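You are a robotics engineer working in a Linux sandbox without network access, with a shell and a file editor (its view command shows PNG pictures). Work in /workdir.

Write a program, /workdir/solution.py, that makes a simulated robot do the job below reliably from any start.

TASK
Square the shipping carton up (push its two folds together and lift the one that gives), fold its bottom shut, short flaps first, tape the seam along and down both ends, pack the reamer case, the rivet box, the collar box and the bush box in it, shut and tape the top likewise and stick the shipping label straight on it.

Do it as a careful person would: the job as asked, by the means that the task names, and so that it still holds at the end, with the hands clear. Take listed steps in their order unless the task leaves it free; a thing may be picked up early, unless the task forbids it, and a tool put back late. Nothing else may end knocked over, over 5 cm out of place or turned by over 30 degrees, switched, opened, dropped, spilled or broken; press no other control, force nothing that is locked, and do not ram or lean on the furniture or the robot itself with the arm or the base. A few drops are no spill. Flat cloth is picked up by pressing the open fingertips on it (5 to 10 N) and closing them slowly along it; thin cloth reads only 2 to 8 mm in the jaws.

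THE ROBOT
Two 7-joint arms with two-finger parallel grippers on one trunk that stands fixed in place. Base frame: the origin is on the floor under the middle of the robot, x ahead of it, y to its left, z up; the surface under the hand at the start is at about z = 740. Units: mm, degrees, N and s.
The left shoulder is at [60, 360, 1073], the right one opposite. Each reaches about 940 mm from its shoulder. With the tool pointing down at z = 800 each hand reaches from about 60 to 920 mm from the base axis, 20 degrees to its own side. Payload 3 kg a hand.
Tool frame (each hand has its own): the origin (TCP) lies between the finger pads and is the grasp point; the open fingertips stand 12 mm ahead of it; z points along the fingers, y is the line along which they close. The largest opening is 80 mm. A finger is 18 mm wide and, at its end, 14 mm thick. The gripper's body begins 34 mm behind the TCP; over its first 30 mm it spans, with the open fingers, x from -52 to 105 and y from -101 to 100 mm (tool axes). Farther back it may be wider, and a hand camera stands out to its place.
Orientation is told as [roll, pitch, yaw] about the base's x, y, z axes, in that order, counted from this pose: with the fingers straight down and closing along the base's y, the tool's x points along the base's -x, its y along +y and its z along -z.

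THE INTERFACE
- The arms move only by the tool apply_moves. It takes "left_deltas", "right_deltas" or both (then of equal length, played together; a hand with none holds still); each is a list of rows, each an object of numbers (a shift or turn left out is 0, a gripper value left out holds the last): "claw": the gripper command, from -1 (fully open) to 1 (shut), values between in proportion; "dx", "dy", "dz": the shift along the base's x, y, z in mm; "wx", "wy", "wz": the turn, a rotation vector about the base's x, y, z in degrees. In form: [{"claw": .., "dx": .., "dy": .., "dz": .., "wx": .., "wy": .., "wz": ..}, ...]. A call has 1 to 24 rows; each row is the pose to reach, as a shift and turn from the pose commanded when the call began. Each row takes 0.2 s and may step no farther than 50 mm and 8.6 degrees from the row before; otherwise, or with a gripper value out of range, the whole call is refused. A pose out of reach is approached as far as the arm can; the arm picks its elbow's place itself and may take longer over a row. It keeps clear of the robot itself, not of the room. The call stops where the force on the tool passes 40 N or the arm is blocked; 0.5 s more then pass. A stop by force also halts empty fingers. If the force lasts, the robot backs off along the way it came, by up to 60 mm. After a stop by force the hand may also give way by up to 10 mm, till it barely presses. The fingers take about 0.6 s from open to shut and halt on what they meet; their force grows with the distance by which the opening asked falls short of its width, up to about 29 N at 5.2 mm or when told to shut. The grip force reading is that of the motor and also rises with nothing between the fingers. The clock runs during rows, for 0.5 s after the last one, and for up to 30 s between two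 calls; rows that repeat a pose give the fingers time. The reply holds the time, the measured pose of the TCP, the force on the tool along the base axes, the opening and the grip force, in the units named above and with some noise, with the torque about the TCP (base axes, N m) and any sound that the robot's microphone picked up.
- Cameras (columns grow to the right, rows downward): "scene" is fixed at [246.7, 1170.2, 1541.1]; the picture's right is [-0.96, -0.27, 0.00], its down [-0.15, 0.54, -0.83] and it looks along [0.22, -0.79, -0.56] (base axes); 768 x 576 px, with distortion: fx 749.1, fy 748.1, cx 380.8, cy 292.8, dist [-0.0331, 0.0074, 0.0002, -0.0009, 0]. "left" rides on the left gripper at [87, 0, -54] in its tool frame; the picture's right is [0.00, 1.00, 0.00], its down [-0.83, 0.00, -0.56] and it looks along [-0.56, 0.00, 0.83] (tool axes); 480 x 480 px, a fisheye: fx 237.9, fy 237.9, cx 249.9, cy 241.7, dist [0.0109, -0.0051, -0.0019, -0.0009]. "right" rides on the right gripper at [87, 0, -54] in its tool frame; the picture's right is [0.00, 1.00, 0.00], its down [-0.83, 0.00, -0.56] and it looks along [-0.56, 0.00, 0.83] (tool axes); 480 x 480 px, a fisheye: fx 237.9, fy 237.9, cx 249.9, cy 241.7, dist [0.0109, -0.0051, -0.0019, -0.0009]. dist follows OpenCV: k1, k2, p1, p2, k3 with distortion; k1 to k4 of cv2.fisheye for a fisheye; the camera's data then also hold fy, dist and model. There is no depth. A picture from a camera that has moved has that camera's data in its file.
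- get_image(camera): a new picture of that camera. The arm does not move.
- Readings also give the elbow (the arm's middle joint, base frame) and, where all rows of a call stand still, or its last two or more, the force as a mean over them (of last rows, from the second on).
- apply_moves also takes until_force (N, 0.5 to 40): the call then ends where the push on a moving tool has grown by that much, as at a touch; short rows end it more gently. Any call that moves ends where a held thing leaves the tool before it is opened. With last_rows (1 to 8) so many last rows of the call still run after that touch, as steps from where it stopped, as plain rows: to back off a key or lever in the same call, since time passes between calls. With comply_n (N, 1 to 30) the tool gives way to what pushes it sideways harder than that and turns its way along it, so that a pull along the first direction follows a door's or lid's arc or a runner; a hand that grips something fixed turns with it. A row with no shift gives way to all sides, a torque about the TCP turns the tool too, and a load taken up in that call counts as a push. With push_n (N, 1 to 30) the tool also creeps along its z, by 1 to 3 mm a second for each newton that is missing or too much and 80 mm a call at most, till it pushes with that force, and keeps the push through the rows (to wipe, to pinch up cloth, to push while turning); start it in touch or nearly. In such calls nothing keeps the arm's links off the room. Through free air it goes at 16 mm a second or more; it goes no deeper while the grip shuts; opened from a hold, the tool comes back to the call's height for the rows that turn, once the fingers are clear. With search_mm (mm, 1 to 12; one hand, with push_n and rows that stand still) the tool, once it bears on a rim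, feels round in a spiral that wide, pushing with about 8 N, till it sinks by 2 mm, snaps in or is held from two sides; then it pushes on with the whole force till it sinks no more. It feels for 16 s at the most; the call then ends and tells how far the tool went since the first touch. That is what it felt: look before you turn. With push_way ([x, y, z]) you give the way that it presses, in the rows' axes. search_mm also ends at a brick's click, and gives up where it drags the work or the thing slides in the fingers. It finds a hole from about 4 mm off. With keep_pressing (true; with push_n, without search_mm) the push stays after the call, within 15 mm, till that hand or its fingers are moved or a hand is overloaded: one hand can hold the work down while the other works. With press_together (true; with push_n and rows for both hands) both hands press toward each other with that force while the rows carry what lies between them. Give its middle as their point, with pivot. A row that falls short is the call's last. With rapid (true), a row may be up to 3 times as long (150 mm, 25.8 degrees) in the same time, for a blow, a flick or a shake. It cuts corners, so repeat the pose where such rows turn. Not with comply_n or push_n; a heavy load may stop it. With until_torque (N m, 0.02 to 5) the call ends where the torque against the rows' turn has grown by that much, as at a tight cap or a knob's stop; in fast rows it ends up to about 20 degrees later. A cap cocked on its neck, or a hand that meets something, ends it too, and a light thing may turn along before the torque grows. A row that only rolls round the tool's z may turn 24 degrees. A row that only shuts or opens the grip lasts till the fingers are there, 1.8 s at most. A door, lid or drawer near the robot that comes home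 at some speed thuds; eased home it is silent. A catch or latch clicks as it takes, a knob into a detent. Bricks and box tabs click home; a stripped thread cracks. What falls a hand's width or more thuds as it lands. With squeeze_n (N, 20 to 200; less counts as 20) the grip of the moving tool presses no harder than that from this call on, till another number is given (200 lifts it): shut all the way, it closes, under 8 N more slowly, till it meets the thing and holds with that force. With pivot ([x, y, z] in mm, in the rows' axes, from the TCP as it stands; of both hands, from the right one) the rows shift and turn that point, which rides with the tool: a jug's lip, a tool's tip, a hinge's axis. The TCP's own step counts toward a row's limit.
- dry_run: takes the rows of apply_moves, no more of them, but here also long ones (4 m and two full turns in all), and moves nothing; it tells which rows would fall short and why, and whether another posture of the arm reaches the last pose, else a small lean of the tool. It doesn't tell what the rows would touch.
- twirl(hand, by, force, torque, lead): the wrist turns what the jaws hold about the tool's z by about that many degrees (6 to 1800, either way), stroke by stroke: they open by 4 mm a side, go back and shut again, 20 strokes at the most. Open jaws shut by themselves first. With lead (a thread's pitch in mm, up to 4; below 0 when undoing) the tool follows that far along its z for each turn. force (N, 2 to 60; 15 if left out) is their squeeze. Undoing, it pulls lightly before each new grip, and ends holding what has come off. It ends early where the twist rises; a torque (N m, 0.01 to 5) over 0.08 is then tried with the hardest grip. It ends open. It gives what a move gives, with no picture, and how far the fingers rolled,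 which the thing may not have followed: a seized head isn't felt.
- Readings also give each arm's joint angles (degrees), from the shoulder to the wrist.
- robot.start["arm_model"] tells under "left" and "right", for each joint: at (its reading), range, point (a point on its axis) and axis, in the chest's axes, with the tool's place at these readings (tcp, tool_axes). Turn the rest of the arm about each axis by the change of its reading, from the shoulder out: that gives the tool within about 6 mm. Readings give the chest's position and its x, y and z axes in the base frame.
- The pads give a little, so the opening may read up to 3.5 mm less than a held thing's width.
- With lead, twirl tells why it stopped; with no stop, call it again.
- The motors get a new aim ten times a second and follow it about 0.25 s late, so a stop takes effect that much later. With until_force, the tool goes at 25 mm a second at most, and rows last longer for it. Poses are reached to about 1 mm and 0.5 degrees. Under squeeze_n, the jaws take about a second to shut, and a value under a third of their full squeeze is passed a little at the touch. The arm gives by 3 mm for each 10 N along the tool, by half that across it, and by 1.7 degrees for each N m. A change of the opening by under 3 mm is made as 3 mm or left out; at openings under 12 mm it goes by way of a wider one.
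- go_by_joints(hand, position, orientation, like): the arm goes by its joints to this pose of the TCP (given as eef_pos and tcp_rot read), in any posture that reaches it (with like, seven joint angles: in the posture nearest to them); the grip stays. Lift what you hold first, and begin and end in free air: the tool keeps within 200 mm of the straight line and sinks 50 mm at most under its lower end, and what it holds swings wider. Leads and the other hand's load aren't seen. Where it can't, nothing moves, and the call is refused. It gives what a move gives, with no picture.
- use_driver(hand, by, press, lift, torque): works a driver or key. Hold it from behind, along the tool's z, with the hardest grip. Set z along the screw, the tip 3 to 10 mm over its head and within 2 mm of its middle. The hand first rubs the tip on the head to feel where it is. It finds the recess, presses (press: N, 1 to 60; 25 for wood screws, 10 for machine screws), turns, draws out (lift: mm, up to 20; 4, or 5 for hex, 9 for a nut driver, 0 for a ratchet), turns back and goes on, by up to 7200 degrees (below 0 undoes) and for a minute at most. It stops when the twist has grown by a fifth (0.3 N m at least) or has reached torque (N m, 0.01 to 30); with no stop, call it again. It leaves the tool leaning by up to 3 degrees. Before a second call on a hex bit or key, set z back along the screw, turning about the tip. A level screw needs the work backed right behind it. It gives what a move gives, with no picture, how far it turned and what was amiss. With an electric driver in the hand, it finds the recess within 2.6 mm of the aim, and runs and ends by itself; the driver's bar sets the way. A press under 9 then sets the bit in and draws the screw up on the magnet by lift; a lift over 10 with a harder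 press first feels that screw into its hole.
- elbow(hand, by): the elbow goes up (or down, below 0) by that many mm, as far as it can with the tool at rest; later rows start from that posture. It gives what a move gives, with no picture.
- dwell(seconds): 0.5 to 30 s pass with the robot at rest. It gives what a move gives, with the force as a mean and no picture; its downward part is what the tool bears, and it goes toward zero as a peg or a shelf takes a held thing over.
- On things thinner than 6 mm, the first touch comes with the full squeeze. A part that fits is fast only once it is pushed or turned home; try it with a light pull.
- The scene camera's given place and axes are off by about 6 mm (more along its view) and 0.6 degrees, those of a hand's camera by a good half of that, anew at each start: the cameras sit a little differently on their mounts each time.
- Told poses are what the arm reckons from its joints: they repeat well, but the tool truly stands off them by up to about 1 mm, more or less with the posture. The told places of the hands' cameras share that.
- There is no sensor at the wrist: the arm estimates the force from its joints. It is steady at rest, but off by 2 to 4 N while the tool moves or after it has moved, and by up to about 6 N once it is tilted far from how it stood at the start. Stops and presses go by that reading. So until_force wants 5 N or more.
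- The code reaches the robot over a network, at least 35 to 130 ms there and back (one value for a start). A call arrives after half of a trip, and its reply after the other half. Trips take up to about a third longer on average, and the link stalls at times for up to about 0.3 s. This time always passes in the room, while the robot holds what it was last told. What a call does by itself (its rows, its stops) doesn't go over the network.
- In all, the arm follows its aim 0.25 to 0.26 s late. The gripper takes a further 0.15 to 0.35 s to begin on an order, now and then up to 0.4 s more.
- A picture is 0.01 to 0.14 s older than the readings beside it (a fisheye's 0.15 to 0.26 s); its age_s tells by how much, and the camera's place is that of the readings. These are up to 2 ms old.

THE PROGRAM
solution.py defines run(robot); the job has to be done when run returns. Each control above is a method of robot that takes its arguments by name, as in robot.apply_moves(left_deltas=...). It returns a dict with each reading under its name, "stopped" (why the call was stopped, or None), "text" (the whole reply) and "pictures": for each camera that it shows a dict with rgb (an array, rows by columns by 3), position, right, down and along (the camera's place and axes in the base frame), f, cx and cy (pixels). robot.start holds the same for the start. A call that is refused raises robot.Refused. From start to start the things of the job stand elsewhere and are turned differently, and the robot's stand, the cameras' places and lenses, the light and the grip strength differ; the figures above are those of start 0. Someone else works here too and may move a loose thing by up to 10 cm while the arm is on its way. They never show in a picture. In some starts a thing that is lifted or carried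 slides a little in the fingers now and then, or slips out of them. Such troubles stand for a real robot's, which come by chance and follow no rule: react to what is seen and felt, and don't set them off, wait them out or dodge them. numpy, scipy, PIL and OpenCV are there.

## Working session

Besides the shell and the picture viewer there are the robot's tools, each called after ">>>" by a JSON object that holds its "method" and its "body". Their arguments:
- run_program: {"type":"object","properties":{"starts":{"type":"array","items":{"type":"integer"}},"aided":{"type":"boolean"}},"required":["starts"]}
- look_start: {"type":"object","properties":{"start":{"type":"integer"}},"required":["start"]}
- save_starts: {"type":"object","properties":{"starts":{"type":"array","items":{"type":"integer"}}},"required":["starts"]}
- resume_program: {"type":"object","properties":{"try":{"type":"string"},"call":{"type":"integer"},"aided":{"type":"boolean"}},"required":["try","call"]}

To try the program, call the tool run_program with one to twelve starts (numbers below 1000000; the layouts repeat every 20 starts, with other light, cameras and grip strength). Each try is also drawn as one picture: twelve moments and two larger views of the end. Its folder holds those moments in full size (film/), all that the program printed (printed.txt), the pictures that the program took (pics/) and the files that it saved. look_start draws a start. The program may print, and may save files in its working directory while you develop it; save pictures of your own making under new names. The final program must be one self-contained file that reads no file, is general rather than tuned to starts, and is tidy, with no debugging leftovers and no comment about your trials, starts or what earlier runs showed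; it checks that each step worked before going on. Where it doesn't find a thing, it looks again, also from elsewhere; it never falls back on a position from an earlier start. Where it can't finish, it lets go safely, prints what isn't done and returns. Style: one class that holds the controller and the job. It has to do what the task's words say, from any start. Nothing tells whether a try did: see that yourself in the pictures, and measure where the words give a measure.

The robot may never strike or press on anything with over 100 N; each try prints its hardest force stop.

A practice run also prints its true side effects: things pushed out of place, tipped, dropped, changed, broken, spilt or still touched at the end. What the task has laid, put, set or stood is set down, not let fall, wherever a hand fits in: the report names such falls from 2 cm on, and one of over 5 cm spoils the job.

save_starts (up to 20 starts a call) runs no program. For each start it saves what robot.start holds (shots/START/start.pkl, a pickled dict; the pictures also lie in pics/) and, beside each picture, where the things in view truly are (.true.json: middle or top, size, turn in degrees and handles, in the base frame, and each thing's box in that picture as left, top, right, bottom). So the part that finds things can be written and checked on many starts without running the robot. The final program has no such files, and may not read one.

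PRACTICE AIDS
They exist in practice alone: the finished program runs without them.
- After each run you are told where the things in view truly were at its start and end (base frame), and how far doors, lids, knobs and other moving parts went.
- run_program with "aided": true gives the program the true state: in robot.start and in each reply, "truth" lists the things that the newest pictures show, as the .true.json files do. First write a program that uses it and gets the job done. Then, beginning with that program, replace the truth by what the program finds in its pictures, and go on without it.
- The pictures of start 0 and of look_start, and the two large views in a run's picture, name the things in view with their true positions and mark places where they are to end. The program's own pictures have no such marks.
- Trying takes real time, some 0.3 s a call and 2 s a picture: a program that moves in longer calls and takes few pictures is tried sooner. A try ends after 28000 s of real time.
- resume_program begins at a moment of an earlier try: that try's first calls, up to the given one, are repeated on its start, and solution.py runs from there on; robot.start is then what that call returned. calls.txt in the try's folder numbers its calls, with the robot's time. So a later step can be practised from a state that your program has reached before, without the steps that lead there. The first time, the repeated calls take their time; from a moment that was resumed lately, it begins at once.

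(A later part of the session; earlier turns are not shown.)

```bash
cd /workdir/src; cat p4_job.py
```

```text
    # ---------------------------------------------------------------- making room

    @staticmethod
    def clearance(points, outlines):
        """Least distance of points from convex outlines; below zero inside one."""
        least = np.inf
        for outline in outlines:
            corners = outline[:, :2]
            edges = np.roll(corners, -1, 0) - corners
            offsets = points[:, None, :2] - corners
            along = np.clip((offsets * edges).sum(2) / (edges ** 2).sum(1), 0, 1)
            distance = np.linalg.norm(offsets - along[..., None] * edges, axis=2).min(1)
            inside = (edges[:, 0] * offsets[..., 1] > edges[:, 1] * offsets[..., 0]).all(1)
            least = min(least, np.where(inside, -distance, distance).min())
        return least

    @staticmethod
    def rim(outline, count=6):
        """Points spread along the edges of an outline."""
        edges = np.roll(outline, -1, 0) - outline
        return np.concatenate([outline + edges * k / count for k in range(count)])

    def footprint(self, name, pose=None):
        length, width, _ = BOXES[name]
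        pose = self.boxes[name] if pose is None else pose
        return rectangle(pose, -length / 2, length / 2, -width / 2, width / 2)

    def fixtures(self):
        """Outlines of what must stay where it is: gun, label feeder and leaflet."""
        return [rectangle(self.gun, -62, 80, -14, 14), rectangle(self.gun, 77, 187, -30, 80),
                rectangle(self.gun, 187, 248, -46, 30), rectangle(self.label, -35, 86, -61, 61),
                rectangle(self.leaflet, 0, 200, -215, 215)]

    def choose_spot(self):
        """Where the carton is worked on: clear of the fixtures, its near end within the gun's reach."""
        for x in range(560, 400, -5):
            y = math.sqrt(248 ** 2 - (x - 365) ** 2) - 153
            while self.clearance(self.rim(rectangle(level(x, y, 0), -135, 135, -300, 110), 12),
                                 self.fixtures()[:4]) < 15:
                y += 5
            if self.clearance(self.rim(rectangle(level(x, y, 0), -135, 135, -260, 110)),
                              self.fixtures()[4:]) > 25:
                break
        self.spot = np.array([max(x, self.near_edge + 130), y])

    def slide_path(self, flat):
        """Poses of the flat carton on its way to the working spot, kept off the fixtures."""
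        start, goal = flat @ shift(75, 0, 0), level(*self.spot, TABLE, -90) @ shift(75, 0, 0)

        def path(bulge):
            return [frame(math.sin(math.pi * share) ** 0.5 * bulge) @ blend(start, goal, share)
                    @ shift(-75, 0, 0) for share in np.linspace(0, 1, 13)]

        def merit(bulge):
            rims = [self.rim(rectangle(pose, -105, 255, -126, 126), 10) for pose in path(bulge)[1:]]
            return min(self.clearance(np.concatenate(rims), self.fixtures()), 20) - 0.05 * np.abs(bulge).sum()

        return path(max((np.array([x, y, 0]) for x in range(-90, 1, 30) for y in (0, 30, 60)), key=merit))

    def make_room(self):
        """Set the boxes aside that lie where the carton will be slid, squared and turned."""
        for _ in range(8):
            swept = [rectangle(pose, -105, 255, -126, 126) for pose in self.slide_path(self.carton)]
            here = level(*self.spot, TABLE)
            swept += [rectangle(here, -160, 160, -270, 100), rectangle(here, -100, 100, 0, 140),
                      rectangle(here, -45, 45, 0, 155)]
            blocking = [name for name, pose in self.boxes.items()
                        if self.clearance(self.rim(self.footprint(name)), swept) < 8
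                        or not self.reaches("left", pose)]
            if not blocking:
                return
            name = min(blocking, key=lambda name: self.best_grasp("left", name, 18, self.any_grip(name))[0]
                       - 0.2 * self.boxes[name][1, 3])
            hand, held = self.pick(name, 18, self.any_grip(name))
            self.set_down(hand, name, held, self.free_place(hand, name, swept))
            if hand == "right":
                self.stand_by([hand])
        raise Trouble("the boxes could not be moved out of the way")

    def reaches(self, hand, box):
        return all(262 < self.stretch(hand, frame(box[:3, 3] + height * Z, DOWN)) < 790 for height in (0, 100))

    def free_place(self, hand, name, swept):
        others = [self.footprint(other) for other in self.boxes if other != name]
        best, most = None, -np.inf
        for x in np.arange(self.near_edge + 50, 760, 15):
            for y in np.arange(self.spot[1] + 130, self.left_edge - 30, 15):
                for yaw in (0, 90):
                    pose = level(x, y, TABLE + BOXES[name][2], yaw)
                    if not (self.reaches("left", pose) and self.reaches(hand, pose)):
                        continue
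                    rim = self.rim(self.footprint(name, pose), 4)
                    room = min(self.clearance(rim, others) - 30, self.clearance(rim, self.fixtures()) - 50,
                               rim[:, 0].min() - self.near_edge - 20, self.left_edge - rim[:, 1].max() - 20)
                    merit = min(room, 8) - 0.01 * (abs(y - self.left_edge) + abs(x - self.spot[0] - 50) / 4)
                    if merit > most and self.clearance(rim, swept) > 15:
                        best, most = pose, merit
        if best is None:
            raise Trouble(f"there is no free place for the {name}")
        return best

    # ---------------------------------------------------------------- handling the boxes

    def finger_room(self, name, across, offset):
        """Room round the fingers that grasp a box across one of its sizes, offset from its middle."""
        others = [self.footprint(other) for other in self.boxes if other != name] + self.fixtures()
        reach = BOXES[name][across] / 2 + 22
        grasp = self.boxes[name] @ turn(Z, 90 * (1 - across))
        return self.clearance(self.rim(rectangle(grasp, offset - 10, offset + 10, -reach, reach), 3), others)

    def off_leaflet(self, pose):
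        """Room between the hand and the leaning leaflet."""
        x, y, z = place(np.linalg.inv(self.leaflet) @ pose, HAND_CORNERS).T
        return np.where(np.abs(y) < 225, 0.59 * z - 0.81 * x, np.inf).min()

    def best_grasp(self, hand, name, depth, grips):
        """Cost, tool pose, lean off the leaflet and width of the best grasp on a box.

        A grip names the size that the jaws span and how far toward the camera they take it.
        """
        options = []
        for across, offset in grips:
            for way in (-1, 1):
                room = self.finger_room(name, across, way * offset)
                for lean in (0, -5, 5, -10, 10):
                    pose = (self.boxes[name] @ turn(Z, 90 * (1 - across))
                            @ tool((way * offset, 0, 12 - depth + abs(lean) / 4), -Z, way * X))
                    cost = (30 * max(0, 8 - room) + 30 * max(0, 12 - self.off_leaflet(pose @ turn(X, lean)))
                            + abs(self.heading(hand, pose) + 40 * SIDE[hand]) / 4
                            + 2 * abs(lean) + 3 * abs(offset) + 50 * (1 - across))
                    options.append((cost, pose, lean, BOXES[name][across]))
        return min(options, key=lambda option: option[0])

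    @staticmethod
    def any_grip(name):
        return [(1, offset) for offset in (0, -8, 8, -16, 16)] + [(0, 0)] * (BOXES[name][0] <= 70)

    def pick(self, name, depth, grips):
        """Grasp a box and lift it. Returns the hand and the tool's pose in the frame of the box's top."""
        for _ in range(4):
            hand = "left" if self.reaches("left", self.boxes[name]) else "right"
            if hand == "right":
                self.travel(left=frame((430, 640, 1120), DOWN))
            for _ in range(4):
                _, pose, _, span = self.best_grasp(hand, name, depth, grips)
                self.travel(**{hand: shift(0, 0, 90) @ pose}, height=self.safe_height(hand, pose),
                            opening=min(80, span + 16), hold=1)
                before = self.boxes[name]
                self.find_box(name, hand)
                if apart(before, self.boxes[name])[0] < 15:
                    break
            _, pose, lean, span = self.best_grasp(hand, name, depth, grips)
            self.travel(**{hand: shift(0, 0, depth + 8) @ pose @ turn(X, lean)}, height=850,
                        opening=min(80, span + 16), mm=25)
            if not self.one(hand, pose @ turn(X, lean), mm=5, hold=1, until_force=10):
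                if abs(self.grip(hand, 0, 3) - span) < 5:
                    self.one(hand, shift(0, 0, 45) @ pose, mm=15, until_force=30)
                    if self.opening(hand) > span - 5:
                        return hand, np.linalg.inv(self.boxes[name]) @ pose
            self.grip(hand, 80)
            self.one(hand, shift(0, 0, 110) @ pose, hold=1)
            self.find_box(name, hand)
        raise Trouble(f"the {name} could not be picked up")

    def safe_height(self, hand, goal):
        """Low over the boxes for a short way beside the carton, else above everything."""
        start = self.aim[hand]
        flat = self.carton[2, 3] < TABLE + 10
        beside = min(start[1, 3], goal[1, 3]) > self.spot[1] + 280
        return 830 if (flat or beside) and max(start[0, 3], goal[0, 3]) < self.leaflet[0, 3] - 40 else 960

    def set_down(self, hand, name, held, box):
        pose = min((box @ turn(Z, half) @ held for half in (0, 180)),
                   key=lambda pose: abs(self.heading(hand, pose) + 40 * SIDE[hand]))
        width = self.opening(hand)
        self.travel(**{hand: shift(0, 0, 12) @ pose}, height=self.safe_height(hand, pose))
        self.one(hand, shift(0, 0, -1) @ pose, mm=4, hold=1, until_force=8)
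        self.grip(hand, min(80, width + 14))
        self.one(hand, shift(0, 0, 90) @ pose, hold=1)
        self.boxes[name] = box
        self.find_box(name, hand)

    # ---------------------------------------------------------------- squaring and turning

    def slide_flat(self):
        """Press the fingertips of both hands on the flat carton and slide it to the working spot."""
        for _ in range(5):
            path = self.slide_path(self.carton)
            far, angle = apart(path[0], path[-1])
            if far < 10 and angle < 3:
                return
            between = shift(75, 0, 0) @ turn(Z, wrap(-90 - yaw_of(self.carton)) / -2)

            def hands(pose, height):
                return [pose @ between @ tool(125 * outward + height * Z, -Z, outward) for outward in (-X, X)]

            self.travel(*hands(self.carton, 45), height=900, opening=60)
            self.both([hands(self.carton, 24)], mm=5)
            self.both([hands(self.carton, 24)], hold=5, push_n=9)
            self.both([hands(pose, 24) for pose in path], mm=15, deg=5, hold=1, push_n=9)
            self.both([hands(path[-1], 80)], hold=1)
            self.aim = {hand: self.pose(hand) for hand in HANDS}
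            self.find_flat()
        raise Trouble("the flat carton could not be slid to the working spot")

    @staticmethod
    def on_folds(flat, angle, lift, pinch, lean_left=0.0, lean_right=0.0):
        """Both hands on the folds of a carton opened by angle, its front wall lifted by lift."""
        corner = np.array([105, 0, 3 * max(cos(lift), cos(angle - lift))])
        first = corner + 210 * np.array([-cos(lift), 0, sin(lift)])
        second = corner + 150 * np.array([cos(angle - lift), 0, sin(angle - lift)])
        inward = pinch * (second - first) / np.linalg.norm(second - first)
        card_left = 3 * max(sin(lift + lean_left), sin(angle - lift - lean_left))
        card_right = 3 * max(sin(angle - lift + lean_right), sin(lift - lean_right))
        left = frame(first + inward, rot(Y, -lean_left)) @ tool((-9 - card_left, 0, 11), -Z, -X)
        right = frame(second - inward, rot(Y, lean_right)) @ tool(
            (9 + card_right, 0, 11 - 5 * min(1, angle / 30) * (angle > lift)), -Z, X)
        left[2, 3] = max(left[2, 3], 1.5 + 12 * cos(lean_left) + 9 * sin(lean_left))
        return flat @ left, flat @ right

    def square(self, overbend=134):
        """Push the folds together, lift the one that gives, and bend past square so that it stays."""
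        flat = self.carton

        def beside(off, height):
            return (flat @ tool((-105 - off, 0, height), -Z, -X), flat @ tool((255 + off, 0, height), -Z, X))

        def opened(angle, lift=None):
            if lift is None:
                lift = np.interp(angle, (22, 40, 60, 90, 110, 130, 150), (22, 28, 30, 39, 48, 62, 74))
            return self.on_folds(flat, angle, lift, 1.5, min(42, max(0, angle - lift - 47)), max(0, lift - 47))

        self.stand_by(yaw=90, opening=60)
        self.both([beside(22, 150), beside(22, 30)])
        self.both([beside(22, 14)], mm=8)
        self.both([beside(9, 14)], mm=4)
        self.both([self.on_folds(flat, 0, 0, 11)], mm=2, hold=2)
        self.both([self.on_folds(flat, a, a, pinch) for a, pinch in ((3, 11), (7, 11), (14, 6), (22, 3))], mm=3)
        self.both([self.on_folds(flat, a, lift, 3) for a, lift in ((30, 26), (40, 28), (50, 29))], mm=8)
        self.both([opened(angle) for angle in np.linspace(60, overbend, 10)], mm=12, hold=1)
        self.call("dwell", seconds=20)
        self.both([opened(angle) for angle in np.linspace(overbend, 104, 6)]
                  + [opened(*pair) for pair in np.linspace((104, 45), (88, 4), 5)], mm=15, hold=1)
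        outward = flat[:3, 0]
        self.move(right=frame(55 * outward - 5 * Z) @ self.aim["right"], mm=8)
        self.move(left=frame(-25 * outward) @ self.aim["left"], mm=6, hold=1)
        self.carton = flat @ shift(12, 0, 78)

    def tip_over(self, start, half_width, across, grasp, goal):
        """Pinch two walls and turn the carton a quarter turn about the line between the hands.

        start has x from the left hand to the right one and z up; its -y side comes up.
        across holds the carton's reach from that line toward +y and toward -z.
        """
        up = np.array([0, -sin(45), cos(45)])

        def hands(pose, off):
            pair = []
            for outward in (-X, X):
                z, x = -(outward + up) * sin(45), (outward - up) * sin(45)
                pair.append(pose @ tool(outward * (half_width + off) + (0, *grasp) - 12 * z + 9 * x, z, x))
            return pair

        path = []
        for angle in range(0, 91, 6):
            height = TABLE + across[0] * sin(angle) + across[1] * cos(angle) + 10
            where = start[:2, 3] + (goal - start[:2, 3]) * angle / 90
            yaw = -90 + wrap(yaw_of(start) + 90) * (1 - angle / 90)
            path.append(level(*where, height, yaw) @ turn(X, -angle))
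        self.both([raised(hands(start, 45), 60), hands(start, 30)], opening=60)
        self.both([hands(start, 10)], mm=10)
        self.both([hands(start, -4)], mm=2.5, hold=2)
        self.both([hands(pose, -4) for pose in path], mm=15, hold=1)
        landed = shift(0, 0, -9.5) @ path[-1]
        self.both([hands(landed, -4)], mm=4, hold=1)
        self.both([hands(landed, 30)], mm=8)
        self.both([raised(hands(landed, 60), 50)])

    def stand_up(self):
        """Stand the tube on its top flaps, then turn it by a flap until the seam points at the robot."""
        self.tip_over(self.carton, 108, (126, 78), (0, 25), self.spot)
        self.carton = level(*self.spot, ON_FLAPS, -90)
        self.stand_by(yaw=90, opening=40)
        self.find_carton("open")
        grasp, goal = tool((0, 76.5, 113), -Z, X), level(*self.spot, ON_FLAPS, -180)
        self.move(right=[self.carton @ shift(0, 0, 60) @ grasp, self.carton @ grasp])
        self.grip("right", 0, 4)
        self.move(right=[blend(self.carton, goal, share) @ shift(0, 0, 1) @ grasp
                         for share in np.linspace(0, 1, 13)], mm=20, hold=1)
        self.grip("right", 30)
        self.move(right=goal @ shift(0, 0, 60) @ grasp)
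        self.carton = level(*self.spot, ON_FLAPS)

    def turn_over(self):
        """Two quarter turns about the long walls' middles, taped end toward the leaflet and down."""
        self.stand_by(yaw=90, opening=60)
        self.find_carton("closed")
        self.tip_over(self.carton @ turn(Z, -90), 78, (108, 126), (0, 15), self.spot + (20, 0))
        lying = level(self.spot[0] + 20, self.spot[1], TABLE + 108, -90)
        self.tip_over(lying, 78, (54, 108), (-25, 0), self.spot)
        self.carton = level(*self.spot, ON_BOTTOM)

    # ---------------------------------------------------------------- folding

    def on_long_flap(self, outward, angle, reach, lean, off=0.0, inside=False):
        """Fingers on a long flap that is folded in by angle, reach from its hinge, off short of it."""
        hinge = 75 * outward + 51 * Z
        along, face = Z * cos(angle) - outward * sin(angle), outward * cos(angle) + Z * sin(angle)
        x, z = outward * cos(lean) - Z * sin(lean), -outward * sin(lean) - Z * cos(lean)
        if inside and angle + lean > 0:
            tip = hinge + 75 * along - off * x + (75 - reach) * z
        elif inside:
            tip = hinge + reach * along - off * face
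        elif angle + lean < 90:
            tip = hinge + reach * along + (3 + off) * face + 18 * x
        else:
            tip = hinge + (reach - 18) * along + (3 + off) * face
        return self.carton @ leaning(outward, lean, tip)

    def spread(self):
        """Bend both long flaps out, which makes room for the hands."""
        def hands(angle, off=0.0):
            return [self.on_long_flap(outward, angle, 55, 35, off, True) for outward in (Y, -Y)]

        self.both([raised(hands(0, -60), 70), raised(hands(0, 8), 35), hands(0, 8)], opening=60)
        self.both([hands(angle) for angle in np.linspace(0, -90, 10)], hold=14)
        self.both([hands(angle) for angle in (-70, -50, -30)]
                  + [raised(hands(-30, -20), 50), raised(hands(-30, -80), 80)])

    def fold_short_flaps(self):
        """Each hand takes one flap, so that their pushes cancel."""
        def hands(angle, off=0.0, height=0.0):
            reach = np.interp(angle, (0, 30, 55, 80), (60, 56, 40, 33))
            pair = []
            for end, outward in ((-X, Y), (X, -Y)):
                along, face = Z * cos(angle) - end * sin(angle), end * cos(angle) + Z * sin(angle)
                tip = (159 if angle <= 90 else 145) * end + (47 + height) * Z + reach * along + (3 + off) * face
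                pair.append(self.carton @ leaning(outward, 30, tip))
            return pair

        self.both([hands(0, 20, 75), hands(0, 12)], opening=80)
        self.both([hands(angle) for angle in (0, 8, 16, 24, 32, 42, 52, 62, 72, 81, 90, 100, 110)], mm=8, hold=10)
        self.both([hands(90), hands(70), hands(50), hands(50, 0, 70)])

    def fold_long_flaps(self):
        """The right hand keeps the short flaps down until the left long flap covers them."""
        def holder(height, y=-40):
            return self.carton @ leaning(-Y, 10, (0, y, height))

        def on(outward, angle, off=0.0):
            return self.on_long_flap(outward, angle, 62, 55, off)

        def approach(outward):
            return [shift(0, 0, 50) @ on(outward, -55, 45), on(outward, -55, 45), on(outward, -55, 8)]

        self.move(left=[shift(0, 130, 0) @ self.aim["left"], approach(Y)[0]])
        self.move(left=approach(Y)[1:], right=[holder(150), holder(105)])
        self.move(right=holder(42), mm=10, hold=1)
        self.move(left=[on(Y, angle) for angle in np.linspace(-50, 70, 13)], hold=1)
        self.move(right=[holder(95), holder(130, -130)] + approach(-Y))
        self.move(left=[on(Y, angle) for angle in (78, 86, 95)], hold=1)
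        self.move(right=[on(-Y, angle) for angle in np.linspace(-50, 95, 15)], hold=1)
        self.call("dwell", seconds=4)
        self.both([(on(Y, angle), on(-Y, angle)) for angle in (80, 65, 50, 35)] + [(on(Y, 35, 60), on(-Y, 35, 60))])

    def fold(self):
        self.fold_short_flaps()
        self.fold_long_flaps()
        self.stand_by(yaw=50)

    # ---------------------------------------------------------------- taping

    def gun_pose(self, origin, x, z, lean, roller, y=0.0):
        """Tool pose that puts the roller at x, y, z of a frame, the handle leaning toward the robot."""
        along = np.array([sin(lean), 0, -cos(lean)])
        axes = np.stack([along, np.cross(-Y, along), -Y], 1)
        return origin @ frame(np.array([x, y, z]) - axes @ roller, axes) @ GUN_GRIP

    def take_gun(self):
        for _ in range(4):
            self.travel(right=self.gun @ shift(35, 0, 190) @ GUN_GRIP, opening=56, hold=1)
            self.find_gun()
            grasp = self.gun @ GUN_GRIP
            self.move(right=shift(0, 0, 45) @ grasp)
            if not self.move(right=grasp, mm=5, hold=1, until_force=10) and abs(self.grip("right", 0, 4) - 22) < 3:
                self.gun_in_hand = True
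                self.move(right=raised([grasp], 30) + raised([grasp], 230), mm=25)
                return
            self.grip("right", 56)
        raise Trouble("the tape gun could not be picked up")

    def return_gun(self):
        grasp = self.gun @ GUN_GRIP
        self.move(right=raised([grasp], 230) + raised([grasp], 15))
        self.move(right=shift(0, 0, -1) @ grasp, mm=4, hold=1, until_force=12)
        self.grip("right", 56)
        self.gun_in_hand = False
        self.move(right=shift(0, 0, 200) @ grasp)

    def feel_roller(self):
        """Touch the table with the roller, which tells how far it stands out from the hand."""
        table = level(*self.spot, TABLE)

        def above(height):
            return self.gun_pose(table, 0, 11 + height, 10, ROLLER, -190)

        self.move(right=[above(110), above(12)], hold=2)
        free = self.force("right")[2]
        if not self.move(right=above(-15), mm=1, until_force=6):
            raise Trouble("the tape gun has slipped")
        self.call("dwell", seconds=0.5)
        longer = self.pose("right")[2, 3] - above(0)[2, 3] + 0.05 * (self.force("right")[2] - free)
        self.move(right=above(200))
        return ROLLER + longer * X

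    def run_tape(self, roller):
        """Up the far wall, along the seam, down the near wall, and tilt the gun to cut."""
        carton = self.carton

        def gun(x, z, lean, y=0.0):
            return self.gun_pose(carton, x, z, lean, roller, y)

        def on_both_flaps(height):
            return carton @ leaning((-sin(40), cos(40), 0), 30, (-50, 0, height))

        def on_left_flap(height, y=55):
            return carton @ leaning(Y, 50, (0, y, height))

        self.move(left=[on_both_flaps(170), on_both_flaps(110)], opening=60)
        self.move(left=on_both_flaps(62), mm=10)
        self.move(left=on_both_flaps(45), mm=3, hold=1)
        self.move(right=[gun(140, 80, 6, -170), gun(140, 60, 6), gun(132, 6, 6)], hold=1)
        self.sounds = ""
        self.move(right=gun(103, 6, 6), mm=4, hold=2)
        self.move(right=gun(103, 46, 6), mm=4)
        self.move(right=[gun(106, 54, 6), gun(108, 60, 6), gun(106, 61.5, 8)], mm=3)
        self.move(right=gun(50, 61, 10), mm=7)
        self.move(left=[on_both_flaps(90), on_left_flap(110, 70), on_left_flap(70)])
        self.move(left=on_left_flap(45), opening=80, mm=5, hold=1)
        self.move(right=[gun(0, 58.5, 25), gun(-60, 56.5, 38), gun(-104, 56, 42)], mm=10)
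        self.move(right=[gun(-112, 66, 48), gun(-118, 64, 58), gun(-122, 58, 70), gun(-122, 44, 80)], mm=5, deg=6)
        self.move(right=gun(-113, 44, 80), mm=2, hold=2)
        self.move(right=gun(-113, 0, 80), mm=4, hold=1)
        unbroken = "snap" not in self.sounds
        self.move(right=[gun(-119, 0, 70), gun(-118, 0, 55)], deg=6)
        self.sounds = ""
        for lean in (46, 39, 32):
            if "snap" not in self.sounds:
                self.move(right=gun(-117, 0, lean), deg=4, hold=1)
        cut = "snap" in self.sounds
        self.move(right=[gun(-150, 0, 40), gun(-150, 90, 25)], mm=20)
        self.move(left=[on_left_flap(90), on_left_flap(170, 160)], right=[gun(-120, 100, 15), gun(-40, 100, 5, -230)])
        return unbroken and cut

    def tape(self):
        self.take_gun()
        roller = self.feel_roller()
        self.find_carton("folded")
        self.run_tape(roller)
        self.return_gun()


    # ---------------------------------------------------------------- packing

    def pack(self, name):
        """Lower a box into the carton, the hand's body between the short flaps or over the long ones."""
        grip, point, camera, pitch = PACKED[name]
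        hand, _ = self.pick(name, 9, [grip])
        pose = self.carton @ tool(point, -Z, camera) @ turn(Y, pitch)
        over = shift(0, 0, ON_BOTTOM + 165 - pose[2, 3]) @ pose
        width = self.opening(hand)
        self.travel(**{hand: over}, height=over[2, 3])
        self.one(hand, shift(0, 0, -55) @ over, mm=20)
        self.one(hand, pose, mm=5, hold=1, until_force=12)
        self.grip(hand, width + 8)
        self.one(hand, over, mm=20)
        del self.boxes[name]
```

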